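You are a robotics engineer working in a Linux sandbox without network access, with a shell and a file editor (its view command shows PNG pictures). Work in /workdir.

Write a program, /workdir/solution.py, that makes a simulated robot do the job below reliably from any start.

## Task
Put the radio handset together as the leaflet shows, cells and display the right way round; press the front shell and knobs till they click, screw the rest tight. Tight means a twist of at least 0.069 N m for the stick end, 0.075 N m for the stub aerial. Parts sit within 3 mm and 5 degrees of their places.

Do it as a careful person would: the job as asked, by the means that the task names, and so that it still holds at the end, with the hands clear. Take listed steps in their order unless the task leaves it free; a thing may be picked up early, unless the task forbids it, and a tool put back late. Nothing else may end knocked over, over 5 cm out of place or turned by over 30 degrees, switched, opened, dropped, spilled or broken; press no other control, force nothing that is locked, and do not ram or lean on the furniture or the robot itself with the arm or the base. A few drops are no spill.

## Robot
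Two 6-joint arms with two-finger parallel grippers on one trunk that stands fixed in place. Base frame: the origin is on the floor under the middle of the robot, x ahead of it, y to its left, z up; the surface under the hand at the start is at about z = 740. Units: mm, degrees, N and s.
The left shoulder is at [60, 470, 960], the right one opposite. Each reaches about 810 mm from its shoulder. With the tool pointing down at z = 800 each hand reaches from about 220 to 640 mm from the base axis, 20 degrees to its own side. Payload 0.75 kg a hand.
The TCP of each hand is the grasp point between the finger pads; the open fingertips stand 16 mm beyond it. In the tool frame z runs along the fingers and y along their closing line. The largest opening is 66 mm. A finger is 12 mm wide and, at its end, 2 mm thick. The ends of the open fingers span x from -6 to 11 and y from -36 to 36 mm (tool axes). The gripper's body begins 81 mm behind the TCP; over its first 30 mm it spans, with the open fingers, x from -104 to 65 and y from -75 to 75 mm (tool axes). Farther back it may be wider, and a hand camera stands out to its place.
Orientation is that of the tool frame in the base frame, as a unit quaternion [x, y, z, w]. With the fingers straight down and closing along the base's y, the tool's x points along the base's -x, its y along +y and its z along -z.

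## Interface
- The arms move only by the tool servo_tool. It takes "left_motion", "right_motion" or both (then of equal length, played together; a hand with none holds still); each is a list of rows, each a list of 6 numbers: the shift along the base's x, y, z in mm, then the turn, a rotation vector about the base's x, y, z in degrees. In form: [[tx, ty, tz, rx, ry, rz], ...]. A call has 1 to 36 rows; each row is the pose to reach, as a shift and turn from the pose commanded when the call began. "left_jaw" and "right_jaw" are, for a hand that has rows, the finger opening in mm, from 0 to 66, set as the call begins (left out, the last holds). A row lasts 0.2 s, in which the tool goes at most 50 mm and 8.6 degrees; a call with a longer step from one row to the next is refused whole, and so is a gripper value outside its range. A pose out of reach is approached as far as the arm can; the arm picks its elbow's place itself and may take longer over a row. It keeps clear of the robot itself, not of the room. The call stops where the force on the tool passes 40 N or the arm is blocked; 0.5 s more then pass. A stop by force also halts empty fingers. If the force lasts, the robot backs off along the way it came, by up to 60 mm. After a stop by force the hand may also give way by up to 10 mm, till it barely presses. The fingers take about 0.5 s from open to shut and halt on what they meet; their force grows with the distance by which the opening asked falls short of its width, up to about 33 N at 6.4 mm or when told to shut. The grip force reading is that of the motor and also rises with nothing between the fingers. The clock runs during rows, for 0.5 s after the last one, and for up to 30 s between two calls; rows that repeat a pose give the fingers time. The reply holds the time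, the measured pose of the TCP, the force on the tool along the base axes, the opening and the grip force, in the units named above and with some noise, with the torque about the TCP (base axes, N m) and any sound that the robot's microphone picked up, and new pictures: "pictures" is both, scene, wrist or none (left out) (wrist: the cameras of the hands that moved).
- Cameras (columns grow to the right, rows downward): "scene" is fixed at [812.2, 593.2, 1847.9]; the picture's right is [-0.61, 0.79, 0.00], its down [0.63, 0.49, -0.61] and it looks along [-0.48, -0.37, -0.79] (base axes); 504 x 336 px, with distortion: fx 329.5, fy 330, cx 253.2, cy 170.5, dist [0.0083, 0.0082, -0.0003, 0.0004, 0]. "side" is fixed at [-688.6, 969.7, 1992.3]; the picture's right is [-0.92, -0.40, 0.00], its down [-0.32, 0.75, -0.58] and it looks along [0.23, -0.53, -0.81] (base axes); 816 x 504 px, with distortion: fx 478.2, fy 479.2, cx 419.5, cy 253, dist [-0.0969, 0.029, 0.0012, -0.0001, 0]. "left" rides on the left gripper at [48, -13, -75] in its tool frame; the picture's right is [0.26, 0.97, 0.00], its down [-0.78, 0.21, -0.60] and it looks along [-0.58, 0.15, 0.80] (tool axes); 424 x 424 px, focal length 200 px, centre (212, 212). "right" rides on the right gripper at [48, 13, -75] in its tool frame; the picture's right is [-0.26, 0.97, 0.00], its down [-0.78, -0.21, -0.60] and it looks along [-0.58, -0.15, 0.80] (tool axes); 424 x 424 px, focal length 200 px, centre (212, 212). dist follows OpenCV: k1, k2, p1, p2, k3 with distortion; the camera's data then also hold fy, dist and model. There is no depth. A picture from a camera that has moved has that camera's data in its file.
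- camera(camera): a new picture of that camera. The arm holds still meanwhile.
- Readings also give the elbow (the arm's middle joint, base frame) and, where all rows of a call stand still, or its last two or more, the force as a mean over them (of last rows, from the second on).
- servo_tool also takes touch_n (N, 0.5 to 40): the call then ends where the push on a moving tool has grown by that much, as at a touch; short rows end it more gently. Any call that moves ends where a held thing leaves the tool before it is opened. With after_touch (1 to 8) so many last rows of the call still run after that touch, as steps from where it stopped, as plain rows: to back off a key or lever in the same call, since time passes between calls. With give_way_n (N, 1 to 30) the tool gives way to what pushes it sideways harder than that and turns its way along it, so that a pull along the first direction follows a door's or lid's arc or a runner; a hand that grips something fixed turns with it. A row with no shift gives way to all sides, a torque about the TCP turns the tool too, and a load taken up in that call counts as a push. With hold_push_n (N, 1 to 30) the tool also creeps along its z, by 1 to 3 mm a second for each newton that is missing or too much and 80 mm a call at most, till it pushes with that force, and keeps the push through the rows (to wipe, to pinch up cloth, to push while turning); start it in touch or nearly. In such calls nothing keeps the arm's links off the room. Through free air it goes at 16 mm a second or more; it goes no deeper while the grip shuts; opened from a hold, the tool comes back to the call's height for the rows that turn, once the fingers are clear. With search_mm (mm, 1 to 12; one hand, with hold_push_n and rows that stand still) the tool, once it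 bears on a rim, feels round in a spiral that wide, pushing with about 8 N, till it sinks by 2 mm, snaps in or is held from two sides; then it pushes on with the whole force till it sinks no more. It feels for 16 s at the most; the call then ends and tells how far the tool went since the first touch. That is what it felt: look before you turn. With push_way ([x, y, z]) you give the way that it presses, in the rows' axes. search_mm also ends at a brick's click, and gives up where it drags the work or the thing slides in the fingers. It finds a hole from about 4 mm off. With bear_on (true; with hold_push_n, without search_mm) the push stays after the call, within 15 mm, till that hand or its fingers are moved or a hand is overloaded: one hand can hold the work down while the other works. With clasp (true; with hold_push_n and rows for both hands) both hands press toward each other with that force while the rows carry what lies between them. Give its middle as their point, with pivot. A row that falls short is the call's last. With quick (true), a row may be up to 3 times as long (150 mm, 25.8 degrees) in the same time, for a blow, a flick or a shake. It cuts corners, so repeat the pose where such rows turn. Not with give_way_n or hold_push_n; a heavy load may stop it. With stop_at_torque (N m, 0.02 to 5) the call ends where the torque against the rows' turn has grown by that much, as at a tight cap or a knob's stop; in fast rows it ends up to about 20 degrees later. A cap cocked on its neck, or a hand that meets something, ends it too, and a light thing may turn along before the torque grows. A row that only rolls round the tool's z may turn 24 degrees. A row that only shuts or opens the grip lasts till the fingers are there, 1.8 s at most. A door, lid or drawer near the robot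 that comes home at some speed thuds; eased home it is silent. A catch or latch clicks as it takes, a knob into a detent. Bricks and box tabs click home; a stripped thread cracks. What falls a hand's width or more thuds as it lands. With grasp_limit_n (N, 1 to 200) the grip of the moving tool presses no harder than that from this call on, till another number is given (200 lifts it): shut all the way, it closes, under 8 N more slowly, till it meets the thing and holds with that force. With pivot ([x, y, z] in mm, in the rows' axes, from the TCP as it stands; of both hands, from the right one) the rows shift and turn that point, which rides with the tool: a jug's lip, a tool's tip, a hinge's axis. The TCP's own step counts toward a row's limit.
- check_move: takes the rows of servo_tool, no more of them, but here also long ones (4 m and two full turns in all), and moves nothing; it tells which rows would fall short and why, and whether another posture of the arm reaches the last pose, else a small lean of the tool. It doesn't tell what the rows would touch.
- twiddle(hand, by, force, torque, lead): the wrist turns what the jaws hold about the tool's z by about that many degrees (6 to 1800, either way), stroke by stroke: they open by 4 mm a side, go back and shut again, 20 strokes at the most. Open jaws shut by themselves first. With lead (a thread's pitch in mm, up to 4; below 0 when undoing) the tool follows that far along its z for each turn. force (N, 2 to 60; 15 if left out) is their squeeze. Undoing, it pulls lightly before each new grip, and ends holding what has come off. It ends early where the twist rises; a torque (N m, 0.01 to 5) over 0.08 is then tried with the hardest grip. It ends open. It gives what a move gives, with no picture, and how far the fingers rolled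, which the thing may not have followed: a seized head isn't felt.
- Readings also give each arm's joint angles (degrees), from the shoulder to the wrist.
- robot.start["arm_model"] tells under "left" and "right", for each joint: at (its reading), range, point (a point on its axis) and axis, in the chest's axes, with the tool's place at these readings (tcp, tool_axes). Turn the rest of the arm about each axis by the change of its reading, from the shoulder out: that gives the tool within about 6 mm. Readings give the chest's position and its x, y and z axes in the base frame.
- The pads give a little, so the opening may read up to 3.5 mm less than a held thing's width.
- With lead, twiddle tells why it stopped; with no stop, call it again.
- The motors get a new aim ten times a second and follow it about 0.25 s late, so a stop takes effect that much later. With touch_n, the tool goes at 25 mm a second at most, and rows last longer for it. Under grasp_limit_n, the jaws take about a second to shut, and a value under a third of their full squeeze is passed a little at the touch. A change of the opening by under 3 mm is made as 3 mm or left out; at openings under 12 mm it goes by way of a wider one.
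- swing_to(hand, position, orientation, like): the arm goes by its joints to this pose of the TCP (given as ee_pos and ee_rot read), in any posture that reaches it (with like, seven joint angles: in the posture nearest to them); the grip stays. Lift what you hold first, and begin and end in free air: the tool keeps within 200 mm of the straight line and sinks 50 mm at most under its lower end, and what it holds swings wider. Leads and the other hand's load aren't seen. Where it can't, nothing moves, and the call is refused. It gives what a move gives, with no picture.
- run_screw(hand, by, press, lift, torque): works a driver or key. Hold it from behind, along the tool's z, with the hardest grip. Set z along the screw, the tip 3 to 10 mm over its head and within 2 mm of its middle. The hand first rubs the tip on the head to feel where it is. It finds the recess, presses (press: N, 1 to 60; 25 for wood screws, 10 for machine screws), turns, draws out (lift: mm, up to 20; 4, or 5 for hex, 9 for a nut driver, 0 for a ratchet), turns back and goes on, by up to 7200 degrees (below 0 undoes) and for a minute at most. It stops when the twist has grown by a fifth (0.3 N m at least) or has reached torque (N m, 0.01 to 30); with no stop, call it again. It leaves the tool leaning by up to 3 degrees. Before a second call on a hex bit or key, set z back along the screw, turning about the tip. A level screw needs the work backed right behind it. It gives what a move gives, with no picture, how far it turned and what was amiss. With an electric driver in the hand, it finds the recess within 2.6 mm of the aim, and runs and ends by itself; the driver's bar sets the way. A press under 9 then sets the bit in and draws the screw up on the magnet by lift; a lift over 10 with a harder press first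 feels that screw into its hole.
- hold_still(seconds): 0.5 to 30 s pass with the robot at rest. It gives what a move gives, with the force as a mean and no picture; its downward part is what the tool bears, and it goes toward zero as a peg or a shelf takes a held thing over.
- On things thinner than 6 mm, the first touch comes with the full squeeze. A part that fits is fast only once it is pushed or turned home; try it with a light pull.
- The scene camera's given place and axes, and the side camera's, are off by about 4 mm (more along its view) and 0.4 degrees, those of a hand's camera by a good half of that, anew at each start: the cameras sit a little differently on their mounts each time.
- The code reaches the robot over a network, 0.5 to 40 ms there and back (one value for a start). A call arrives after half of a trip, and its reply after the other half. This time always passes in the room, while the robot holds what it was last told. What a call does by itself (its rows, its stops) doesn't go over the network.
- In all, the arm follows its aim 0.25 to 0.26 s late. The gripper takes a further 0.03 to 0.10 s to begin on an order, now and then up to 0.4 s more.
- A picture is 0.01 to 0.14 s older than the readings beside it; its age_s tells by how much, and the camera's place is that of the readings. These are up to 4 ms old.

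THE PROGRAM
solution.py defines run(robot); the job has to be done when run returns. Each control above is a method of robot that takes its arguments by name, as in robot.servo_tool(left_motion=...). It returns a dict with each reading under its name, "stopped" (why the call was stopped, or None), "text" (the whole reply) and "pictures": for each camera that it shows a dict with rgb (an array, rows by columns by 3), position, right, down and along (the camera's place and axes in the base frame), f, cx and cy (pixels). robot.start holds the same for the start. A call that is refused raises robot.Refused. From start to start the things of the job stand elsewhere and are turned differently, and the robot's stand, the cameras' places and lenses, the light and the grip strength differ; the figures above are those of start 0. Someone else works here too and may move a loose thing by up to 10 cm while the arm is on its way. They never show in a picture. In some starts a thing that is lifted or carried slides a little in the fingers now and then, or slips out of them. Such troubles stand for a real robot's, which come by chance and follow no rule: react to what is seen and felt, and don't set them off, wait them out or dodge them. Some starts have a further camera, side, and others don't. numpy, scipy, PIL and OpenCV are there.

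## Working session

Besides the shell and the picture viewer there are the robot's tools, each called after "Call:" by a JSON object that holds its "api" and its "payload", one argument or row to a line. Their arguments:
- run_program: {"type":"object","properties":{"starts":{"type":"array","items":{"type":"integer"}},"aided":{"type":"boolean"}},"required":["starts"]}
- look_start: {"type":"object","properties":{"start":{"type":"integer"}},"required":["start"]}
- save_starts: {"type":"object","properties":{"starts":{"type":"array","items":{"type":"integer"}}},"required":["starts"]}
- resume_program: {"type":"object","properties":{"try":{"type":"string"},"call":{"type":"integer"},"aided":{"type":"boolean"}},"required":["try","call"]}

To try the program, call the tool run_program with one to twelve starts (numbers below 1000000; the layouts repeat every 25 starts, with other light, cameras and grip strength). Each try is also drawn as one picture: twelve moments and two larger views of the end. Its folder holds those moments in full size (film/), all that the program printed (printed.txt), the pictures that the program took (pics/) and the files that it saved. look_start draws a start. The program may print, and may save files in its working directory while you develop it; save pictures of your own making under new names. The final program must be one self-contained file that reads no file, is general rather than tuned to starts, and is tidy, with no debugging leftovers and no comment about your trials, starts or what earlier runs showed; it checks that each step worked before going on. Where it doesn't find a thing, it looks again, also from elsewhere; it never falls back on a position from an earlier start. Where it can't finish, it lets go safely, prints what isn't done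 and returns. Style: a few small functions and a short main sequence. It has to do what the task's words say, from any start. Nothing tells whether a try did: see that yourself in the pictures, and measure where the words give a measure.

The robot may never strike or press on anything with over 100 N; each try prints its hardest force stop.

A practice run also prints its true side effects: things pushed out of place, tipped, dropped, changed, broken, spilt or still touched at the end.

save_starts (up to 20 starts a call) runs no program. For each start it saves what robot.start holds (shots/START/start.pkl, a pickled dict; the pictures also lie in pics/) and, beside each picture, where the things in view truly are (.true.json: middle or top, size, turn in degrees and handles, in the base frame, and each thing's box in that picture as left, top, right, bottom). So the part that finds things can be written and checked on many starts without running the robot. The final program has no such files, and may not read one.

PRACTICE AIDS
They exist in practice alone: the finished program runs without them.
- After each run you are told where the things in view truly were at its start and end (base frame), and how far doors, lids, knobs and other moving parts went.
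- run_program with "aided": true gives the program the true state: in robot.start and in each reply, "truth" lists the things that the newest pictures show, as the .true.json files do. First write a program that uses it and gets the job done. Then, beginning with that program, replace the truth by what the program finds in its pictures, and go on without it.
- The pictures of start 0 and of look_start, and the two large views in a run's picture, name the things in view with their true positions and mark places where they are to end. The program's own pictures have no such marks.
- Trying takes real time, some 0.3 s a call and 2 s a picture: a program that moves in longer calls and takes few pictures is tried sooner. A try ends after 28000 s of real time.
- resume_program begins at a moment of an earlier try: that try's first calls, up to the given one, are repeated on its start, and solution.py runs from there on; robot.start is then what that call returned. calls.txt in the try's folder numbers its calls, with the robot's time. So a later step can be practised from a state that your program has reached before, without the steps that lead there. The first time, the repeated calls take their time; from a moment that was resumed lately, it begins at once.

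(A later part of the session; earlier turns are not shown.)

```bash
cd /workdir; cat src/f_finding.py src/g_bench.py
```

```text
# ---------------------------------------------------------------- finding parts

FREE, SLIDING = np.array([5, 5, 5, 20, 20, 20]), np.array([5, 5, 0.3, 0.3, 0.3, 20])
QUARTER_TURNS = pose(turn=np.degrees(Rotation.create_group('O').as_rotvec()))
SEEN = 0.45


def ground(mat, points, inset=0):
    """The height of the mat or the table under each point."""
    return np.where((abs(points - mat[:3, 3])[..., :2] < MAT_SIZE / 2 - inset).all(-1), MAT_TOP, TABLE_TOP)


def middle_of(kind, frames):
    return apply(frames, kind.middle[None])[..., 0, :]


def centred(kind, turns, point):
    """The frames turned as given, with the middle of the part's body at the point."""
    return shifted(turns, point - middle_of(kind, turns))


def lowest(kind, frames):
    return apply(frames, kind.shape.corners)[..., 2].min(-1)


def set_down(kind, frames, mat):
    return raised(frames, ground(mat, middle_of(kind, frames)) - lowest(kind, frames))


def alike_poses(kind, frame):
    return frame @ about(Z, np.arange(kind.repeats) * 360 / kind.repeats)


def nearest_alike(kind, frame, other):
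    """Of the frames that leave the part looking the same, the one most like the other."""
    poses = frame @ about(Z, np.arange(0, 360, 1 if kind.repeats == ROUND else 360 / kind.repeats))
    return poses[norm(step_between(poses, other)[:, 3:]).argmin()]


def levelled(kind, frame):
    """The nearest pose in which the part can rest on a level surface."""
    up = frame[2, :3]
    downs = alike_poses(kind, kind.rests[:, None])[..., 2, :3].reshape(-1, 3)
    if kind.repeats == ROUND:
        downs = np.c_[np.outer(norm(kind.rests[:, 2, :2]), unit(up[:2])), kind.rests[:, 2, 2]]
    face = frame[:3, :3] @ downs[np.argmax(downs @ up)]
    angle = np.degrees(np.arccos(np.clip(face[2], -1, 1)))
    return centred(kind, about(unit(np.cross(face, Z)), angle) @ frame, middle_of(kind, frame))


def resting_turns(kind):
    """Orientations that cover the ways in which a part may lie about."""
    step = 15 if kind.size[0] > 100 else 30
    return np.concatenate([about(Z, np.arange(0, 360 / (kind.repeats if abs(rest[2, 2]) > 0.9 else 1), step)) @ rest
                           for rest in kind.rests])


def lookalikes(kind, frame):
    """The other poses in which the part's body would fill much the same space."""
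    turns = QUARTER_TURNS[(abs(abs(QUARTER_TURNS[:, :3, :3]) @ kind.size - kind.size) < 2.5).all(1)]
    if kind.repeats > 2:
        turns = np.array([UPRIGHT, UPSIDE_DOWN] + ON_SIDE * bool(np.ptp(kind.size) < 5))
    turned = centred(kind, frame @ turns[np.trace(turns, axis1=1, axis2=2) < 3], middle_of(kind, frame))
    return np.concatenate([turned, frame @ pose(np.outer(SIGNS, Z) * kind.size[2] / 5)])


def nearest_views(kind, views, point, count):
    """The closest views that show all round the point."""
    probes = point + np.vstack([np.eye(3), -np.eye(3)]) * np.minimum(max(kind.size) / 2, (40, 40, 10))
    shares = np.array([view.shows(probes).mean() for view in views])
    order = np.argsort([view.pixels(point)[1] / (share ** 2 + 1e-6) for view, share in zip(views, shares)])
    return [views[i] for i in order[:count] if shares[i] >= 0.5]


def ground_gap(kind, frames, mat):
    corners = apply(frames, kind.shape.corners)
    return (corners[..., 2] - ground(mat, corners, 3)).min(-1)


def plausibility(kind, frames, mat, others):
    """Less than 1 for each frame in which the part would float, or lie in the ground or in other things."""
    gap, points = ground_gap(kind, frames, mat), apply(frames, kind.shape.patches[0][::3])
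    inside = np.zeros(points.shape[:-1], bool)
    for shape, frame in others:
        inside |= shape.distance(apply(inv(frame), points)) < -1
        inside |= shape.distance(apply(inv(frame), middle_of(kind, frames)))[:, None] < -2
    return np.interp(gap, (-10, -2.5, 6, 12), (0.3, 1, 1, 0.7)) * (1 - 2 * inside.mean(-1))


def refined(kind, views, frames, mat, others, reaches):
    """The frames fitted both freely and as resting on the ground, with their qualities."""
    free = fit(views, kind.shape, frames, FREE, reaches, others)[0]
    level = set_down(kind, np.array([levelled(kind, frame) for frame in free]), mat)
    frames = np.stack([free, fit(views, kind.shape, level, SLIDING, (4, 3, 2, 2), others)[0]])
    qualities = np.array([quality(views, kind.shape, some, others) * plausibility(kind, some, mat, others)
                          for some in frames])
    chosen = np.argmax(qualities + [[0], [0.03 + 0.05 / len(views)]], 0), np.arange(len(free))
    return frames[chosen], qualities[chosen]


def best_pose(kind, views, frames, mat, others, reach):
    """The pose that the views show best, near one of the frames or a lookalike of it, with its quality."""
    if len(frames) > 5:
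        frames = fit(views, kind.body, frames, FREE, reach * np.array([1, 0.8, 0.6, 0.45]))[0]
        qualities = quality(views, kind.shape, frames, reach=3)
        if qualities.max() < 0.2:
            return frames[0], 0
        frames = frames[np.argsort(-qualities)[:5]]
    frames, qualities = refined(kind, views, frames, mat, others, (reach * 0.7, 4, 3, 2, 2))
    frame, good = frames[qualities.argmax()], qualities.max()
    if good > 0.3:
        frames, qualities = refined(kind, views, lookalikes(kind, frame), mat, others, (reach, 4, 3, 2))
        if qualities.max() > good + 0.12 / len(views):
            return frames[qualities.argmax()], qualities.max()
    return frame, good


def snapped(view, shape, frame, point, steps, others):
    """The frame slid over the table and turned about the point to where its edges lie best, in ever finer steps."""
    moves = lattice(range(-7, 8), range(-7, 8), 0, 0, 0, np.arange(-3, 4) * min(5, 90 / shape.radius))
    for step in steps:
        frames = nudged_about(point, frame, step * moves)
        frame = frames[sharpness(view, shape, frame, frames, others).argmax()]
    return frame


class Votes:
    """How much each spot over a patch of the bench looks like each colour, over all views."""

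    def __init__(self, views, low, high, heights=(7, 21, 35, 50)):
        axes = np.arange(low[0], high[0], 4), np.arange(low[1], high[1], 4), TABLE_TOP + np.array(heights)
        self.spots = np.stack(np.meshgrid(*axes, indexing='ij'), -1)
        self.views, self.samples, self.counts = views, [], np.zeros(self.spots.shape[:-1])
        for view in views:
            seen = norm(self.spots - view.camera[:3, 3]) < 420
            seen[seen] = view.shows(self.spots[seen], margin=2)
            self.samples.append((seen, view.sample(view.pixels(self.spots[seen])[0])))
            self.counts += seen
        self.bare = self.share([GREEN_MAT, WOOD])
        covered = (self.bare[..., :2].max(-1) < 0.25).astype(np.float32)
        self.cluttered = self.spots[grown(-grown(-covered, 10), 11) > 0][:, 0, :2]

    def share(self, colours):
        total = np.zeros(self.counts.shape)
        for seen, tone in self.samples:
            total[seen] += np.max([likeness(colour, tone) for colour in colours], 0)
        return total / (self.counts + 0.5)

    def peaks(self, kind, mat, taken, count):
        """The likeliest spots for a kind of part, away from the (shape, pose) already taken."""
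        body = self.share([kind.colour]).max(-1, keepdims=True)
        share = self.share(set(kind.shape.colours) - {ANY}) * np.sqrt(body) * (1 - self.bare) ** 2
        width = np.sort(kind.size)[1] / 4
        share = cv2.GaussianBlur(share, (0, 0), width / 4) - 0.7 * cv2.GaussianBlur(share, (0, 0), width * 0.8)
        free = np.ones(share.shape, bool)
        for shape, frame in taken:
            near = norm(self.spots - frame[:3, 3]) < shape.radius + 10
            free[near] &= shape.distance(apply(inv(frame), self.spots[near])) > 5
        share *= free * (self.spots[..., 2] > ground(mat, self.spots)) * np.where(free.all(-1), 1, 0.3)[..., None]
        for _ in range(count):
            spot = self.spots.reshape(-1, 3)[share.argmax()]
            yield spot
            share[norm((self.spots - spot)[..., :2]) < max(kind.size) * 0.7] = -1


def nearby(taken, point, distance):
    return [(shape, frame) for shape, frame in taken if norm(frame[:3, 3] - point) < shape.radius + distance]


def find(kind, count, votes, mat, taken):
    """The poses of at most so many parts of a kind, the clearest first, with their qualities."""
    found = []
    for spot in votes.peaks(kind, mat, taken, count + 10):
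        views = nearest_views(kind, votes.views, spot, 6)
        if len(views) >= 2:
            frames = centred(kind, resting_turns(kind), spot)
            frames = set_down(kind, frames, mat) if len(kind.rests) == 1 else frames
            frame, good = best_pose(kind, views, frames, mat, nearby(taken, spot, 60), 6 + max(kind.size) / 6)
            if kind.shape.radius < 100 and (norm(votes.cluttered - middle_of(kind, frame)[:2]) < 3).any():
                good *= 0.75
            twins = [item for item in found if norm(middle_of(kind, item[0]) - middle_of(kind, frame)) < 12]
            if good > max([SEEN - 0.1] + [other for _, other in twins]):
                found = [item for item in found if not any(item is twin for twin in twins)] + [(frame, good)]
        if sum(good > SEEN + 0.2 for _, good in found) >= count:
            break
    return sorted(found, key=lambda item: -item[1])[:count]


# ---------------------------------------------------------------- the bench

GRID_CORNER, GRID_SIZE = np.array([100, -760]), np.array([840, 1680])
MARGINS, MARGIN_COSTS = (0, 1.5, 3, 6, 12), np.array([np.inf, 10, 3, 1, 0.3])
FINGER_POINTS = np.vstack([FINGER.points[::2], FINGER.patches[0][::4], FINGER.corners])
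BODY_POINTS = GRIPPER_BODY.patches[0][GRIPPER_BODY.patches[1][:, 2] > -0.5]
SET, PRESS, SCREW = range(3)


class Part:
    """A part and its seat in the back shell's frame.

    From where it first meets the handset it slips in by entry, and is then pressed or screwed down by travel.
    """

    def __init__(self, kind, seat, entry, fixing=SET, travel=0, torque=None):
        self.kind, self.seat, self.entry = kind, seat, entry
        self.fixing, self.travel, self.torque = fixing, travel, torque
        self.frame, self.leg, self.seated, self.fast, self.mishaps = None, None, False, False, 0

    @property
    def done(self):
        return self.seated and (self.fast or self.fixing == SET)

    def uprightness(self, frames):
        """1 where the part is the same way up as in its seat, -1 where it is upside down."""
        return (frames[..., 2, :3] @ alike_poses(self.kind, self.seat)[:, 2, :3].T).max(-1)


def leaflet():
    """The parts in the order of assembly."""
    return ([Part(RADIO, pose((22, 0, FLOOR)), 7)]
            + [Part(CELL, pose((-45, y + 32.5, FLOOR + 9), 90 * X), 14) for y in (47, -47)]
            + [Part(DISPLAY, pose((-14, 0, FLOOR)), 9)]
            + [Part(kind, pose((54, y, FLOOR)), 10) for kind, y in zip(TOGGLES, (74, 50, -50, -74))]
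            + [Part(POT, pose((54, y, FLOOR)), 10) for y in (22, -22)]
            + [Part(kind, pose((8, y, FLOOR)), 8) for kind, y in zip(GIMBALS, (52, -52))]
            + [Part(FRONT, pose((0, 0, 12)), 20, PRESS, 1)]
            + [Part(KNOB, pose((54, y, 36.5)), 6, PRESS, 1) for y in (22, -22)]
            + [Part(STICK_END, pose((8, y, 46.5)), 4.5, SCREW, 2.5, 0.069) for y in (52, -52)]
            + [Part(AERIAL, pose((86, 0, 27.3)), 5, SCREW, 2.7, 0.075)])


class Bench:
    """All that is known of the arms, the mat and the parts."""

    def __init__(self, robot):
        self.arms = self.right, self.left = Arm(robot, 'right'), Arm(robot, 'left')
        self.shell, self.parts = Part(BACK, UPRIGHT, 0), leaflet()
        self.mat, self.backdrop, self.surveys = None, None, 0

    def things(self, without=None):
        return [(part.kind.shape, part.frame) for part in [self.shell] + self.parts
                if part is not without and part.frame is not None]

    def outer_shell(self):
        return next((part for part in self.parts if part.kind is FRONT and part.seated), self.shell)

    def over_handset(self, point):
        return (abs(apply(inv(self.shell.frame), point[None])[0, :2] - (12, 0)) < (82, 90)).all()

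    def shift_handset(self, frame):
        for part in self.parts:
            if part.seated:
                part.frame = frame @ inv(self.shell.frame) @ part.frame
        self.shell.frame = frame


def cells(points):
    return tuple(np.clip((points[..., k] + 0.5 - GRID_CORNER[k]).astype(np.int32), 0, GRID_SIZE[k] - 1) for k in (0, 1))


def stamp(heights, solids, frame):
    for _, corners in solids:
        world = apply(frame, corners)
        outline = cv2.convexHull(np.stack(cells(world)[::-1], -1))
        x, y, width, height = cv2.boundingRect(outline)
        patch = heights[y:y + height, x:x + width]
        np.maximum(patch, cv2.fillConvexPoly(np.zeros_like(patch), outline - (x, y), world[:, 2].max()), out=patch)


def backdrop(bench, views):
    """The heights of the table, the mat and the clutter round it, which is wherever no view sees bare table."""
    layers = np.array([0, 15, 35, 60, 90, 130])
    corner = bench.mat[:2, 3] + (TABLE_EDGE + 10, -600)
    votes = Votes(views, corner, corner + (520, 1340), layers)
    clear = (votes.bare > 0.25) | (votes.counts == 0) & (layers >= 35)
    clutter = np.zeros(GRID_SIZE, np.float32)
    clutter[cells(votes.spots[:, :, 0])] = TABLE_TOP + np.where(clear, layers, 200).min(-1)
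    heights, known = np.full(GRID_SIZE, TABLE_TOP, np.float32), np.zeros(GRID_SIZE, np.float32)
    stamp(heights, [box(ANY, MAT_SIZE, (-1, 0))] + NEST + PINS, bench.mat)
    for shape, frame in bench.things():
        stamp(known, shape.solids, frame)
    explained = (grown(known, 16) > 0) | (grown(heights, 8) > TABLE_TOP)
    return np.maximum(heights, cv2.dilate(clutter * ~explained, np.ones((5, 5))))


def finger_points(openings):
    """Points on both fingers in the tool's frame, for each opening."""
    points = FINGER_POINTS + np.multiply.outer(openings, Y / 2)[..., None, :]
    return np.concatenate([points, points * (1, -1, 1)], -2)


class Relief:
    """The heights of everything but one part, on a grid of 1 mm."""

    def __init__(self, bench, without=None):
        self.heights = bench.backdrop.copy()
        for shape, frame in bench.things(without):
            stamp(self.heights, shape.solids, frame)
        self.grown = [grown(self.heights, margin) for margin in MARGINS]
        level = grown(self.heights, 1) == -grown(-self.heights, 1)
        level &= np.isin(self.heights, (TABLE_TOP, MAT_TOP))
        level[:cells(bench.mat[:3, 3] + X * TABLE_EDGE)[0]] = False
        self.room = cv2.distanceTransform(level.astype(np.uint8), cv2.DIST_L2, 5)

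    def gap(self, points, margin=-1):
        """How far the lowest of the points lies above what is under or near it."""
        return (points[..., 2] - self.grown[margin][cells(points)]).min(-1)

    def crowding(self, tools, openings):
        """A cost for each tool pose that grows as things come near the gripper, and is infinite where it hits."""
        fingers, body = apply(tools, finger_points(openings)), self.gap(apply(tools, BODY_POINTS), 3)
        under = cells(fingers)
        gaps = np.stack([(fingers[..., 2] - heights[under]).min(-1) for heights in self.grown], -1)
        cost = np.where(gaps < 1, MARGIN_COSTS, 0).max(-1) + np.maximum(0, 2.5 - gaps[..., 0]) / 2
        return np.where(body < 2, np.inf, cost + 3 * np.maximum(0, 1 - body / 20) ** 2)
```

```bash
cd /workdir; cat src/i_watching.py src/h_planning.py
```

```text
# ---------------------------------------------------------------- moving about and looking

# Where the right arm looks from (the left mirrors it): position, azimuth off its own line, lean and roll.
SURVEY = [(400, -400, 930, 0, 0, 0), (380, -400, 920, -60, 20, -150), (580, -130, 940, 0, 30, -150),
          (470, -90, 920, 0, 10, 20), (350, -340, 960, 90, 10, 100), (510, -70, 940, 60, 30, 160),
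          (500, -80, 940, -60, 30, 150), (550, -260, 940, -90, 30, 160), (480, -370, 940, -60, 30, 140),
          (600, -360, 920, -60, 30, 150)]
SURVEY_OF_SITE = [(450, -620, 980, 0, 10, 120), (330, -560, 1000, 0, 0, 0)]
CLEAREST_FIRST = [FRONT, *GIMBALS, CELL, DISPLAY, RADIO, AERIAL, *TOGGLES, KNOB, POT, STICK_END]
HANDSET_BULK = Shape([box(GREY, (150, 190), (0, 18))] + SHELL_SOLIDS[-3:], 10)
PARTS_AREA = np.array([(-196, -450), (210, 450)])
NO_LOAD, PINCH = np.empty((0, 3)), np.array([PAD_MIDDLE, 0, FINGERTIP - 4])
IN_HAND, IN_SEAT = np.array([0.5, 0.5, 0.6, 1, 1, 0.5]), np.array([1, 1, 2, 5, 5, 5])


def parked(arm):
    return tool_at((300, -470 * arm.side, 1000), 0)


def travel(bench, arm, target, relief, load=NO_LOAD, **options):
    """Goes to the target just over everything on the way; load is points in the tool's frame."""
    for other in bench.arms:
        if other is not arm and abs(other.tool[1, 3]) < 380:
            travel(bench, other, parked(other), relief)
    points = np.vstack([finger_points(max(arm.opening, options.get('opening', 0))), BODY_POINTS, load])
    for level in min(arm.tool[2, 3], target[2, 3]) + np.arange(0, 260, 10):
        ends = [end if end[2, 3] >= level else arm.within_reach(raised(end, level - end[2, 3]))
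                for end in (arm.tool, target)]
        across = np.linspace(*arm.joints_for(np.array(ends)), 40)
        if relief.gap(apply(arm.true_pose(across), points)).min() > 12:
            break
    steps = step_between(*forward(arm.side, np.array([across[:-1], across[1:]])))
    count = int(max(norm(steps[:, :3]).sum() / (24 if len(load) else 36), norm(steps[:, 3:]).sum() / 6)) + 2
    arm.follow(np.vstack([arm.line(arm.tool, ends[0], 20), np.linspace(across[0], across[-1], count)[1:],
                          arm.line(ends[1], target, 20)]), learn=0, **options)


def park(bench, arm):
    if bench.backdrop is not None:
        travel(bench, arm, parked(arm), Relief(bench))
    arm.swing(parked(arm))


def survey(bench):
    """Pictures of the whole bench from both hands, each time from somewhat different places."""
    views, aside = [], 25 * np.sin(2 * bench.surveys)
    bench.surveys += 1
    for arm in bench.arms:
        park(bench, arm)
    for arm in bench.arms:
        for x, y, z, off, lean, roll in SURVEY + SURVEY_OF_SITE * (arm is bench.left):
            point = np.array([x - abs(aside), (y + aside) * arm.side, z])
            with contextlib.suppress(Mishap):
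                arm.swing(tool_at(point, azimuth(point - shoulder(arm.side)) + off * arm.side, lean, roll * arm.side))
            views.append(arm.look())
        arm.swing(parked(arm))
    return views


def get_bearings(bench, views):
    """Finds the mat, and calibrates the arms and their cameras against it."""
    for arm in bench.arms:
        balance_white(arm, views)
    for view in views:
        view.develop()
    bench.mat = find_mat(views)
    for reaches in ((70, 50, 35, 24, 16, 10), (10, 6, 4, 3, 2, 2, 2)):
        for arm in bench.arms:
            calibrate(arm, [view for view in views if view.arm is arm], bench.mat, reaches)
        drift = np.mean([arm.errors[12:15] for arm in bench.arms], 0) * (1, 1, 0)
        bench.mat = shifted(bench.mat, -drift)
        for arm in bench.arms:
            arm.errors[12:15] -= drift
        for view in views:
            view.locate()
    bench.shell.frame = bench.mat


def take_stock(bench, views):
    """Finds all loose parts, and the clutter round them."""
    loose = [part for part in bench.parts if not part.seated]
    votes = Votes(views, *bench.mat[:2, 3] + PARTS_AREA + [(0, 0), (0, 170 * bench.shell.seated)])
    taken = [(HANDSET_BULK, bench.shell.frame)] + [(part.kind.shape, part.frame) for part in bench.parts if part.seated]
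    for kind in CLEAREST_FIRST:
        parts = [part for part in loose if part.kind is kind]
        frames = [frame for frame, _ in find(kind, len(parts), votes, bench.mat, taken)] if parts else []
        taken += [(kind.shape, frame) for frame in frames]
        for part, frame in itertools.zip_longest(parts, frames):
            part.frame = frame
    bench.backdrop = backdrop(bench, views)


def viewpoints(arm, point, distance, relief):
    """Tool poses from which the arm's camera has the point well in sight."""
    way = azimuth(point - shoulder(arm.side))
    tools = np.array([tool_at((0, 0, 0), way + off, lean, roll)
                      for off, lean in [(0, 0)] + list(itertools.product(range(-90, 91, 45), (15, 30, 45)))
                      for roll in range(-180, 180, 30)])
    sight = apply(tools @ arm.mount(), distance * unit(np.array([[0, -0.35, 1]])))[:, 0]
    tools = shifted(tools, point - sight)
    tools = tools[awkwardness(arm, tools) < 4]
    return tools[relief.gap(apply(tools, np.vstack([finger_points(WIDE_OPEN), BODY_POINTS]))) > 15]


def look_around(bench, point, distance, count):
    """Views of a point from different sides."""
    relief, views = Relief(bench), []
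    arm, tools = max(((arm, viewpoints(arm, point, distance, relief)) for arm in bench.arms), key=lambda v: len(v[1]))
    eyes = (tools @ arm.mount())[:, :3, 3]
    for _ in range(min(count, len(tools))):
        apart = np.min([norm(eyes - view.camera[:3, 3]) for view in views] + [np.full(len(eyes), distance)], 0)
        best = np.argmax(apart - abs(arm.joints_for(tools) - arm.joints).max(-1) / 4)
        travel(bench, arm, tools[best], relief, opening=WIDE_OPEN)
        views.append(arm.look())
    return views


def same_place(kind, before, after, distance, angle):
    return (norm(middle_of(kind, after) - middle_of(kind, before)) < distance
            and norm(step_between(before, nearest_alike(kind, after, before))[3:]) < angle)


def track(bench, part, view):
    """A loose part's pose from a close view of where it should be; the ground under it tells how far off it is."""
    kind, middle = part.kind, middle_of(part.kind, part.frame)
    others = nearby(bench.things(part), middle, kind.shape.radius + 40)
    frames = np.array([snapped(view, kind.shape, frame, middle, (1, 0.35), others)
                       for frame in (part.frame, set_down(kind, levelled(kind, part.frame), bench.mat))])
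    if part is not bench.shell and bench.over_handset(middle):
        frame, good = frames[0], quality([view], kind.shape, frames[:1], others)[0]
    else:
        frame, good = best_pose(kind, [view], frames, bench.mat, others, 5)
        sight, gap = middle_of(kind, frame) - view.camera[:3, 3], ground_gap(kind, frame, bench.mat)
        frame = shifted(frame, -gap * sight / sight[2] * (abs(gap) < 9 and unit(sight)[2] < -0.6))
    if good < SEEN:
        raise Mishap('it is not where it was')
    return nearest_alike(kind, frame, part.frame)


def track_handset(bench, view, others):
    """Updates the handset's pose from a close view."""
    seen = bench.outer_shell()
    others = others + [(part.kind.shape, part.frame) for part in bench.parts if part.seated and part is not seen]
    shape = seen.kind.shape
    for steps in ((1, 0.4), (2.2, 1, 0.4)):
        frame = snapped(view, shape, seen.frame, view.tool[:3, 3], steps, others)
        frames = fit([view], shape, frame[None], SLIDING, (3, 2, 2), others)[0]
        if quality([view], shape, frames, others)[0] > 0.7:
            return bench.shift_handset(frames[0] @ inv(seen.frame) @ bench.shell.frame)
    raise Mishap('the handset is not where it was')


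def track_in_hand(part, view, held):
    """The part's pose in the tool's frame, from a view of it between the fingers, down which it may have slid."""
    moves = lattice(np.arange(-5, 5.1, 0.5), (-0.6, 0, 0.6), np.arange(-3, 10.1, 0.5), 0, range(-4, 5, 2), 0)
    x, y, z, _, turn, _ = moves.T
    surprise = (x / 2) ** 2 + (y / 0.6) ** 2 + (turn / 2) ** 2 + np.minimum((z / 1.2) ** 2, 4 + ((z - 4) / 3) ** 2)
    frames = view.tool @ nudged_about(PINCH, held, moves)
    frame = frames[np.argmax(sharpness(view, part.kind.shape, view.tool @ held, frames) - 0.007 * surprise)]
    return inv(view.tool) @ fit([view], part.kind.shape, frame[None], IN_HAND, (3, 2, 2))[0][0]


def shows_seated(bench, part, views):
    """Whether the views show the part in its seat."""
    seat, others = raised(bench.shell.frame @ part.seat, part.travel), bench.things(part)
    frames = fit(views, part.kind.shape, seat[None], IN_SEAT, (8, 6, 4, 3, 2, 2), others)[0]
    return quality(views, part.kind.shape, frames, others)[0] > 0.25 and same_place(part.kind, seat, frames[0], 4, 8)


def search(bench, kind, frame, views, taken):
    """The pose of a thing that the views show at the frame or round it, or None."""
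    point = middle_of(kind, frame)
    found = [best_pose(kind, views, frame[None], bench.mat, nearby(taken, point, 100), 10)]
    if found[0][1] < SEEN + 0.2:
        found += find(kind, 1, Votes(views, point - 150, point + 150), bench.mat, taken)
    frame, good = max(found, key=lambda item: item[1])
    return frame if good > SEEN else None


def seek(bench, part):
    """Looks for a part round the place where it was last, and then all over the bench."""
    if part.frame is not None:
        point = middle_of(part.kind, part.frame)
        views = look_around(bench, np.r_[point[:2], MAT_TOP], 230, 5)
        part.frame = search(bench, part.kind, part.frame, views, bench.things(part))
    if part.frame is None:
        take_stock(bench, survey(bench))
    if part.frame is None:
        raise Mishap('it is not in sight')
    seat = raised(bench.shell.frame @ part.seat, part.travel)
    if part.leg and same_place(part.kind, seat, part.frame, 2.5, 5):
        part.frame, part.seated = nearest_alike(part.kind, seat, part.leg.target), True


def seek_handset(bench):
    """Looks whether the handset is in its place, and else all round it."""
    with contextlib.suppress(Mishap):
        return track_handset(bench, look_around(bench, bench.shell.frame[:3, 3], 200, 1)[0], [])
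    outer = bench.outer_shell()
    parts = [outer] + ([part for part in bench.parts if part.seated] if outer is bench.shell else [bench.shell])
    solids = [(colour, apply(part.seat, corners)) for part in parts for colour, corners in part.kind.shape.solids]
    views = look_around(bench, bench.shell.frame[:3, 3], 300, 5)
    frame = search(bench, Kind('handset', solids, 1, [UPRIGHT], [], 5), bench.shell.frame, views, [])
    if frame is None:
        raise Mishap('the handset is not in sight')
    bench.shift_handset(frame)


def check_hole(bench, part):
    """Looks aslant at one end of a stick end, and turns its pose over if the hole proves to be at the top."""
    relief, middle, axis = Relief(bench), middle_of(part.kind, part.frame), part.frame[:3, 2]

    def cost(choice):
        arm, tool = choice
        return abs(abs(dot(unit((tool @ arm.mount())[:3, 3] - middle), axis)) - 0.77) + awkwardness(arm, tool) / 15

    arm, tool = min(((arm, tool) for arm in bench.arms for tool in viewpoints(arm, middle, 140, relief)), key=cost)
    travel(bench, arm, tool, relief, opening=WIDE_OPEN)
    view = arm.look()
    frame = track(bench, part, view)
    eye = view.camera[:3, 3] - middle
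    face = frame @ pose(Z * part.kind.size[2] * (dot(eye, frame[:3, 2]) > 0))
    inner, outer = (view.sample(view.pixels(apply(face, rod(ANY, width, [0])[1]))[0])[:, 0] for width in (3, 10))
    if (np.median(outer) - inner.min() > 0.3) == (dot(eye, axis) > 0):
        part.frame = centred(part.kind, part.frame @ UPSIDE_DOWN, middle)


# ---------------------------------------------------------------- planning

Grips = collections.namedtuple('Grips', 'poses widths openings fine sort costs')
Leg = collections.namedtuple('Leg', 'cost arm grip width opening target final')
STEEPEST, TURN_COST, STOPOVER_COST = 66, 10, 20


def tilt(tools):
    return np.degrees(np.arccos(np.clip(-tools[..., 2, 2], -1, 1)))


def tool_at(points, azimuth, lean=0, roll=0):
    """A tool that points down, leaning so that it reaches out along the azimuth."""
    return pose(points) @ about(Z, azimuth) @ about(Y, 180 - lean) @ about(Z, roll)


def azimuth(vectors):
    return np.degrees(np.arctan2(vectors[..., 1], vectors[..., 0]))


def some(grips, which):
    return Grips(*(values[which] for values in grips))


def all_grips(part):
    """Tool poses in the part's frame. Grips of one sort differ only in ways that do not matter once it is lifted."""
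    rows = np.array([(*point, *turn, width, index, k * (len(hold) < ROUND), lean, depth, gap)
                     for index, hold in enumerate(part.kind.holds) for k, (point, turn, width) in enumerate(hold)
                     for lean, depth, gap in itertools.product(range(-180, 180, 5), (4, 2), (5, 3))])
    widths, index, side, lean, depth, gap = rows[:, 6:].T
    across = np.where((part.fixing == SCREW) & (lean == 0), 0.5, PAD_MIDDLE)
    poses = pose(rows[:, :3], rows[:, 3:6]) @ about(Y, 180 - lean) @ pose(np.c_[-across, 0 * lean, depth - FINGERTIP])
    upward = (levelled(part.kind, part.frame) @ poses)[:, 2, :2]
    sort = np.unique(np.c_[index, side, (30 * upward).round()], axis=0, return_inverse=True)[1].ravel()
    costs = np.where(abs(upward[:, 1]) < 0.45, (4 - depth) / 4 + (5 - gap) / 2 + index / 4, np.inf)
    return Grips(poses, widths, widths + 2 * gap, index == 0, sort, costs)


def awkwardness(arm, tools):
    """The cost of a tool pose and of the way up from it."""
    strain = np.maximum(arm.strain(tools), arm.strain(raised(tools, 25)))
    return np.where(tilt(tools) < STEEPEST, strain + (tilt(tools) / 25) ** 2, np.inf)


def usable_grips(arm, part, relief):
    """The cheapest grip of each sort with which the arm can take the part where it lies; mishaps shuffle them."""
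    def self_contact(grips):
        points = apply(grips.poses, finger_points(grips.openings))
        return np.interp([part.kind.shape.distance(each).min() for each in points], (0.5, 2), (3, 0), np.inf)

    grips = all_grips(part)
    grips.costs[:] += np.random.default_rng(part.mishaps).random(grips.sort.max() + 1)[grips.sort] * part.mishaps
    for cost in (lambda grips: awkwardness(arm, part.frame @ grips.poses),
                 lambda grips: relief.crowding(part.frame @ grips.poses, grips.openings), self_contact):
        grips.costs[:] += cost(grips)
        grips = some(grips, np.argsort(grips.costs)[:(grips.costs < np.inf).sum()])
    return some(grips, np.unique(grips.sort, return_index=True)[1])


def cheapest_leg(arm, grips, targets, costs, relief, final, prospect=None):
    """targets and costs have a row for each grip. What is dear to compute is computed only where it can matter."""
    tools = targets @ grips.poses[:, None]
    costs = costs + grips.costs[:, None] + awkwardness(arm, tools)
    best = Leg(np.inf, *[None] * 6)
    for chunk in np.array_split(np.argsort(costs, axis=None)[:4000], 20):
        g, t = np.unravel_index(chunk, costs.shape)
        if len(chunk) == 0 or costs[g[0], t[0]] >= best.cost:
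            break
        totals = costs[g, t] + relief.crowding(tools[g, t], grips.openings[g]) + (prospect(g, t) if prospect else 0)
        g, t = g[totals.argmin()], t[totals.argmin()]
        if totals.min() < best.cost:
            best = Leg(totals.min(), arm, grips.poses[g], grips.widths[g], grips.openings[g], targets[g, t], final)
    return best


def seating(bench, part, arm, grips, relief):
    seats = alike_poses(part.kind, bench.shell.frame @ part.seat)
    tilts = tilt(alike_poses(part.kind, part.seat) @ grips.poses[:, None])
    camera_outside = dot((seats @ grips.poses[:, None])[..., :3, 0], seats[0, :3, 3] - bench.shell.frame[:3, 3]) / 60
    costs = np.where(grips.fine[:, None] & (tilts < (16 if part.fixing == SET else 1)), tilts / 5, np.inf)
    costs += np.maximum(0, camera_outside + 0.5)
    return cheapest_leg(arm, grips, np.broadcast_to(seats, costs.shape + (4, 4)), costs, relief, True)


def stopover(bench, part, arm, grips, relief, turn, short):
    """A leg to a free spot, on which the part may be turned by a quarter about the fingers' closing line.

    It is let go short of level by so many halves of the angle at which it would topple, and falls the rest.
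    """
    kind, level = part.kind, levelled(part.kind, part.frame)
    lean = short * min(20, np.degrees(np.arctan2(min(kind.size[:2]), np.ptp(kind.shape.corners[:, 2]))) / 2)
    lines = (level @ grips.poses)[:, :3, 1]
    square = about(Z, 90 - azimuth(lines)) @ level
    useful = part.uprightness(about(Y, turn) @ square) >= part.uprightness(level) + abs(turn) / 180 - 0.1
    useful &= tilt(about(Y, turn - lean) @ square @ grips.poses) < STEEPEST
    grips, square = some(grips, useful), square[useful]
    x, y, _ = bench.mat[:3, 3]
    spots = np.array(list(itertools.product(np.arange(x - 170, x + 70, 20), np.arange(y - 200, y + 440, 20), [0])))
    rest = about(Y, turn) @ about(Z, 90 - azimuth(lines[:1])) @ level
    radius = norm((apply(rest, kind.shape.corners) - middle_of(kind, rest)[:, None])[..., :2]).max(initial=0)
    spots = spots[(relief.room[cells(spots)] > radius + 4) & (norm((spots - shoulder(arm.side))[:, :2]) < 720)]
    spots, yaws = np.repeat(spots, 12, 0), np.tile(np.arange(0, 360, 30), len(spots))
    places = pose(spots + np.outer(ground(bench.mat, spots), Z), np.outer(yaws, Z))
    released, rests = (centred(kind, about(Y, angle) @ square, 0) for angle in (turn - lean, turn))
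    released, rests = (raised(frames, -lowest(kind, frames)) for frames in (released, rests))
    standing = (part.uprightness(rests) > 0.9)[:, None]
    costs = (TURN_COST if turn else STOPOVER_COST + 6 * abs(short)) + np.maximum(0, 2 - (relief.room[cells(spots)] - radius) / 15)
    costs = costs + np.maximum(0, norm((spots - shoulder(bench.left.side))[:, :2]) - 540) / np.where(standing, 12, 50)
    costs += (spots[:, 0] < x - 150) + 3 * (norm((spots - middle_of(kind, part.frame))[:, :2]) < 30) * (turn == 0)

    def prospect(g, t):
        return turning_cost(bench, kind, places[t] @ rests[g], relief) * (abs(rests[g, 2, 2]) < 0.5) * ~standing[g, 0]

    return cheapest_leg(arm, grips, places @ released[:, None], costs, relief, False, prospect)


def turning_cost(bench, kind, frames, relief):
    """How hard it will be to stand a part up that lies in each of the frames."""
    tools = np.array([tool_at(middle_of(kind, frames) + 2 * Z, azimuth(-frames[:, :3, 2]), lean, roll)
                      for lean, roll in ((36, 0), (42, 180))]) @ pose((-PAD_MIDDLE, 0, 2 - FINGERTIP))
    costs = np.minimum(*(arm.strain(tools) for arm in bench.arms))
    costs += np.maximum(0, 15 - relief.gap(apply(tools, BODY_POINTS[::3]))) / 3
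    return np.minimum(10, costs.min(0))


def work_site(bench, arm, grips, relief):
    """A leg that takes the back shell to free table where the arm can work on it pointing straight down."""
    x, y, _ = bench.mat[:3, 3]
    places = np.array(list(itertools.product(np.arange(x - 120, x + 100, 10), np.arange(y + 400, y + 640, 10),
                                             [TABLE_TOP], [0], [0], range(0, 360, 15))))
    sites = pose(places[:, :3], places[:, 3:])
    footprint = np.array(list(itertools.product(np.linspace(-70, 70, 15), np.linspace(-90, 90, 19), [0])) + [(95, 0, 0)])
    room = relief.room[cells(apply(sites, footprint))].min(-1)
    seats = apply(sites, np.array([part.seat[:3, 3] for part in bench.parts]))
    radii = norm((seats - shoulder(arm.side))[..., :2])
    costs = np.where(room > 6, 60 / (room + 1), np.inf) + (np.maximum(0, abs(radii - 370).max(-1) - 90) / 40) ** 2
    costs += np.maximum(0, x - 130 - seats[..., 0].min(-1)) / 20
    best = np.argsort(costs)[:600]
    return cheapest_leg(arm, grips, np.broadcast_to(sites[best], (len(grips.poses), 600, 4, 4)), costs[best], relief, True)


def plan(bench, part):
    """The cheapest next leg of the part's way to its seat."""
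    if part.kind.repeats == ROUND and abs(part.frame[2, 2]) < 0.9:
        part.frame = part.frame @ about(Z, azimuth(part.frame[2]))
    relief = Relief(bench, part)
    grips = usable_grips(bench.left, part, relief)
    if part is bench.shell:
        legs = [work_site(bench, bench.left, grips, relief)]
    else:
        legs = [seating(bench, part, bench.left, grips, relief)]
        if legs[0].cost > STOPOVER_COST:
            for arm, grips in ((bench.left, grips), (bench.right, usable_grips(bench.right, part, relief))):
                for turn, short, least in ((90, 1, TURN_COST), (-90, -1, TURN_COST), (0, 0, STOPOVER_COST),
                                           (0, 1, STOPOVER_COST + 8), (0, -1, STOPOVER_COST + 8)):
                    if len(grips.poses) and min(leg.cost for leg in legs) > least:
                        legs.append(stopover(bench, part, arm, grips, relief, turn, short))
    leg = min(legs, key=lambda leg: leg.cost)
    if leg.cost == np.inf:
        raise Mishap('no way to take it')
    return leg
```

```bash
cd /workdir; cat src/j_handling.py src/d_calibration.py
```

```text
# ---------------------------------------------------------------- handling parts

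STROKE, STEPS_PER_PART = 245, 20
TWIST_MARGIN = 0.08  # N m, for the wrist's friction and the noise of its reading


def load_points(part, held):
    return apply(held, np.vstack([part.kind.shape.corners, part.kind.shape.patches[0][::4]]))


def backed_off(tool, distance):
    """The tool moved upward in the plane of its pads."""
    return shifted(tool, distance * unit(Z - tool[2, 1] * tool[:3, 1]))


def hover(bench, arm, tool):
    """Goes to the lowest pose over the given one from which the wide-open gripper is clear of everything."""
    relief, poses = Relief(bench), raised(tool, np.arange(30, 150, 10))
    gaps = relief.gap(apply(poses, np.vstack([finger_points(WIDE_OPEN), BODY_POINTS])), 3)
    travel(bench, arm, arm.within_reach(poses[np.argmax(gaps > 8)]), relief, opening=WIDE_OPEN)
    if not arm.aim_known:
        arm.swing(raised(arm.tool, 5))


def approach(bench, part):
    """Plans the part's next leg and hovers over it, until a look from there bears the plan out."""
    for _ in range(3):
        leg, before = plan(bench, part), part.frame
        hover(bench, leg.arm, part.frame @ leg.grip)
        part.frame = track(bench, part, leg.arm.look())
        if same_place(part.kind, before, part.frame, 6, 10):
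            return leg
    raise Mishap('it does not stay in one place')


def straddle(part, leg):
    """Brings the open fingers down on either side of the part."""
    arm, tool = leg.arm, part.frame @ leg.grip
    top = apply(part.frame, part.kind.shape.corners)[:, 2].max()
    above = backed_off(tool, np.clip(top - apply(tool, FINGERTIP * Z[None])[0, 2], 5, 15) + 5)
    arm.grip(leg.opening)
    arm.move(above)
    arm.settle(above, 1.8)
    arm.move(tool, pace=5)
    arm.settle(tool, 1.5)


def check_grip(leg):
    if not max(1, leg.width - 4) < leg.arm.opening < leg.width + 1.5:
        raise Mishap(f'the fingers are {leg.arm.opening} mm apart')


def take_hold(part, leg):
    """Shuts the fingers, which centres the part between them."""
    arm = leg.arm
    arm.grip(0)
    miss = step_between(leg.grip, inv(part.frame) @ arm.tool)[:3]
    arm.held = inv(shifted(leg.grip, miss - leg.grip[:3, 1] * dot(miss, leg.grip[:3, 1])))
    arm.taken_at = arm.tool
    check_grip(leg)


def lift(arm, height):
    """Rises in short steps until the arm has taken up the load, so that it cannot wedge it sideways."""
    start = arm.tool
    for _ in range(10):
        risen = arm.tool[2, 3] - start[2, 3]
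        if risen > 5:
            return arm.move(backed_off(start, height), pace=5)
        arm.move(backed_off(start, risen + 7), pace=3, learn=0.2 if risen else 0)
    raise Mishap('it does not come up')


def carry(bench, part, arm, tool):
    travel(bench, arm, tool, Relief(bench, part), load_points(part, arm.held))


def let_go(arm, opening):
    """Opens the fingers and draws them up."""
    arm.grip(min(opening, WIDE_OPEN))
    arm.held = None
    arm.move(backed_off(arm.tool, 15), pace=5, learn=0)
    arm.move(arm.within_reach(raised(arm.tool, 20)))


def put_down(bench, part, leg):
    """Sets the part down on a free spot."""
    arm, tool = leg.arm, leg.target @ inv(leg.arm.held)
    carry(bench, part, arm, raised(tool, 15))
    check_grip(leg)
    arm.move(raised(tool, -0.5), pace=3)
    part.frame = set_down(part.kind, levelled(part.kind, arm.tool @ arm.held), bench.mat)
    part.seated = leg.final
    let_go(arm, leg.opening)
    if part is bench.shell:
        seek_handset(bench)


def sinks_in(arm, home, entry):
    """Lowers the held part into the mouth of its seat and on to the bottom, unless it lands on the rim."""
    arm.move(raised(home, entry + 3), pace=4)
    arm.settle(raised(home, entry + 3), 0.7)
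    arm.move(raised(home, entry - 4.5), pace=2, learn=0)
    if arm.tool[2, 3] - home[2, 3] > entry - 2.5:
        return False
    if entry > 5:
        arm.move(raised(arm.tool, home[2, 3] - arm.tool[2, 3] - 1), pace=3, learn=0)
    return arm.tool[2, 3] - home[2, 3] < 4.5


def insert(bench, part, leg):
    """Puts the held part into its seat, aiming by a look at both, and leaves it there."""
    arm, seat = leg.arm, inv(bench.shell.frame) @ raised(leg.target, part.travel)
    carry(bench, part, arm, raised(bench.shell.frame @ seat @ inv(arm.held), part.entry + 14))
    for _ in range(5):
        check_grip(leg)
        view = arm.look(shade=0.8)
        arm.held = track_in_hand(part, view, arm.held)
        track_handset(bench, view, [(part.kind.shape, view.tool @ arm.held)])
        home = bench.shell.frame @ seat @ inv(arm.held)
        if sinks_in(arm, home, part.entry):
            part.frame, part.seated, part.leg = bench.shell.frame @ seat, True, leg
            let_go(arm, leg.opening)
            return check_seat(bench, part)
        arm.move(raised(home, part.entry + 10), pace=4, learn=0)
    raise Mishap('it does not go into its seat')


def check_seat(bench, part):
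    """Looks from above whether the part is in its seat."""
    hover(bench, part.leg.arm, raised(part.frame @ part.leg.grip, 25))
    view = part.leg.arm.look(shade=0.4)
    track_handset(bench, view, [])
    if not (part.fast or shows_seated(bench, part, [view])):
        part.seated = False
        raise Mishap('it is not in its seat')


def press_home(part, leg):
    """Pushes harder and harder until the part clicks."""
    arm = leg.arm
    take_hold(part, leg)
    start, clicks = arm.tool, arm.clicks
    for force in (5, 10, 15, 20, 25, 30, 35, 42):
        with contextlib.suppress(Mishap):
            arm.bear_down(raised(start, arm.tool[2, 3] - start[2, 3] - 0.5), force)
        if arm.clicks > clicks:
            return arm.relax()
    raise Mishap('it does not click')


def tighten(arm, torque):
    """Turns on in small steps, and tells whether the twist reaches the torque."""
    for _ in range(12):
        arm.roll(arm.rolled + 2.5)
        if arm.twist > torque:
            return True
    return False


def screw_home(part, leg):
    """Turns the part stroke by stroke under a light push, until the twist is well over what it needs."""
    arm = leg.arm
    start = arm.tool @ about(Z, -arm.rolled - STROKE / 2)
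    for _ in range(12):
        arm.relax()
        arm.grip(leg.opening)
        arm.roll(-STROKE / 2)
        arm.settle(shifted(start, (arm.tool - start)[:3, 3] * (1, 1, 0)), 2)
        take_hold(part, leg)
        arm.bear_down(arm.tool, 6)
        try:
            arm.roll(STROKE / 2, stop_at_torque=0.06)
        except Mishap:
            if tighten(arm, part.torque + TWIST_MARGIN):
                return arm.relax()
    raise Mishap('it does not get tight')


def fasten(bench, part):
    """Presses or screws home a part that sits loose on its seat."""
    hover(bench, part.leg.arm, part.frame @ part.leg.grip)
    straddle(part, part.leg)
    (press_home if part.fixing == PRESS else screw_home)(part, part.leg)
    part.frame, part.fast = raised(part.frame, -part.travel), True
    let_go(part.leg.arm, part.leg.opening)
    check_seat(bench, part)


def move_on(bench, part):
    """Takes a loose part over one leg of its way to its seat."""
    if part.frame is None:
        raise Mishap('it is not in sight')
    if part.kind is STICK_END:
        check_hole(bench, part)
    leg = approach(bench, part)
    straddle(part, leg)
    take_hold(part, leg)
    lift(leg.arm, 20)
    check_grip(leg)
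    (insert if leg.final and part is not bench.shell else put_down)(bench, part, leg)


# ---------------------------------------------------------------- the job

def free_hands(bench, part):
    """Lets go of the part, after taking it back to where it came from if it is off the ground."""
    for arm in bench.arms:
        if arm.held is not None:
            if arm.opening > 1 and not part.seated and norm(step_between(arm.tool, arm.taken_at)[:3]) > 5:
                carry(bench, part, arm, raised(arm.taken_at, 15))
                arm.move(arm.taken_at, pace=3)
            if not part.seated:
                part.frame = arm.tool @ arm.held
            arm.relax()
            let_go(arm, arm.opening + 8)


def recover(bench, part):
    """After a mishap, frees the hands and finds the handset and the part again."""
    free_hands(bench, part)
    if bench.shell.seated:
        seek_handset(bench)
    if not part.seated:
        seek(bench, part)
    elif part is not bench.shell:
        check_seat(bench, part)


def install(bench, part):
    """Works on a part until it is done, starting afresh after each mishap."""
    trouble = None
    for _ in range(STEPS_PER_PART):
        try:
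            if trouble:
                recover(bench, part)
                trouble = None
            elif not part.done:
                (fasten if part.seated else move_on)(bench, part)
            else:
                return
        except Mishap as mishap:
            print(f'{part.kind.name}: {mishap}')
            trouble, part.mishaps = mishap, part.mishaps + 1
    with contextlib.suppress(Mishap):
        free_hands(bench, part)
    raise Mishap(f'gave up on the {part.kind.name}')


def run(robot):
    bench = Bench(robot)
    try:
        views = survey(bench)
        get_bearings(bench, views)
        take_stock(bench, views)
        for part in [bench.shell] + bench.parts:
            install(bench, part)
        print('The handset is put together.')
    except Mishap as mishap:
        print(f'Stopped: {mishap}. Not done:', ', '.join(part.kind.name for part in bench.parts if not part.done))
    for arm in bench.arms:
        with contextlib.suppress(Mishap):
            park(bench, arm)
# ---------------------------------------------------------------- calibration

def balance_white(arm, views):
    pixels = np.vstack([view.rgb[::4, ::4].reshape(-1, 3) for view in views if view.arm is arm]).astype(float)
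    red, green, blue = pixels.T
    mat = np.median(pixels[(green > 1.04 * red) & (green > blue) & (green > 40)], 0)
    arm.white_balance = np.float32(MAT_COLOUR / mat)


def find_mat(views):
    """Where a rectangle of the mat's size covers the most green."""
    grid = np.dstack(np.meshgrid(np.arange(200, 850, 5), np.arange(-600, 600, 5), MAT_TOP, indexing='ij'))[..., :3]
    votes = np.zeros(grid.shape[:2], np.float32)
    for view in views:
        tone = view.sample(view.pixels(grid)[0])
        votes += view.shows(grid) * (likeness(GREEN_MAT, tone) - likeness(WOOD, tone))
    covered = cv2.boxFilter(np.sign(votes.round()), -1, (128, 58), borderType=cv2.BORDER_CONSTANT)
    return pose(grid.reshape(-1, 3)[covered.argmax()])


def calibrate(arm, views, mat, reaches):
    """Fits the errors of the arm's joints, camera mount and base so that its views show the bench where it is."""
    spreads = np.r_[1, 0.5, 0.5, 3, 1.5, 3, 2, 2, 2, 0.2, 0.2, 0.2, 10, 10, 1.5, 0.35, 0.35, 0.01]
    wobble = np.diag([0.2] * 3 + [0.04] * 3) ** 2
    for reach in reaches:
        information, pull = np.diag(spreads ** -2.0), -arm.errors / spreads ** 2
        probes = arm.errors + np.eye(len(spreads)) * 0.01
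        for view in views:
            cameras = arm.true_pose(view.joints, probes) @ arm.mount(probes)
            slopes = step_between(mat, view.camera @ inv(cameras) @ mat) / 0.01
            seen, wanted, _ = match(view, MAT if reach > 3 else MAT_WITH_SHELL, mat[None], reach)
            seen, wanted = (v[0] * min(1, (2 / reach) ** 2) for v in (seen, wanted))
            weight = slopes @ inv(np.eye(6) + seen @ wobble)
            information += weight @ seen @ slopes.T
            pull += weight @ wanted
        arm.errors = arm.errors + np.linalg.solve(information, pull)
        for view in views:
            view.locate()
```

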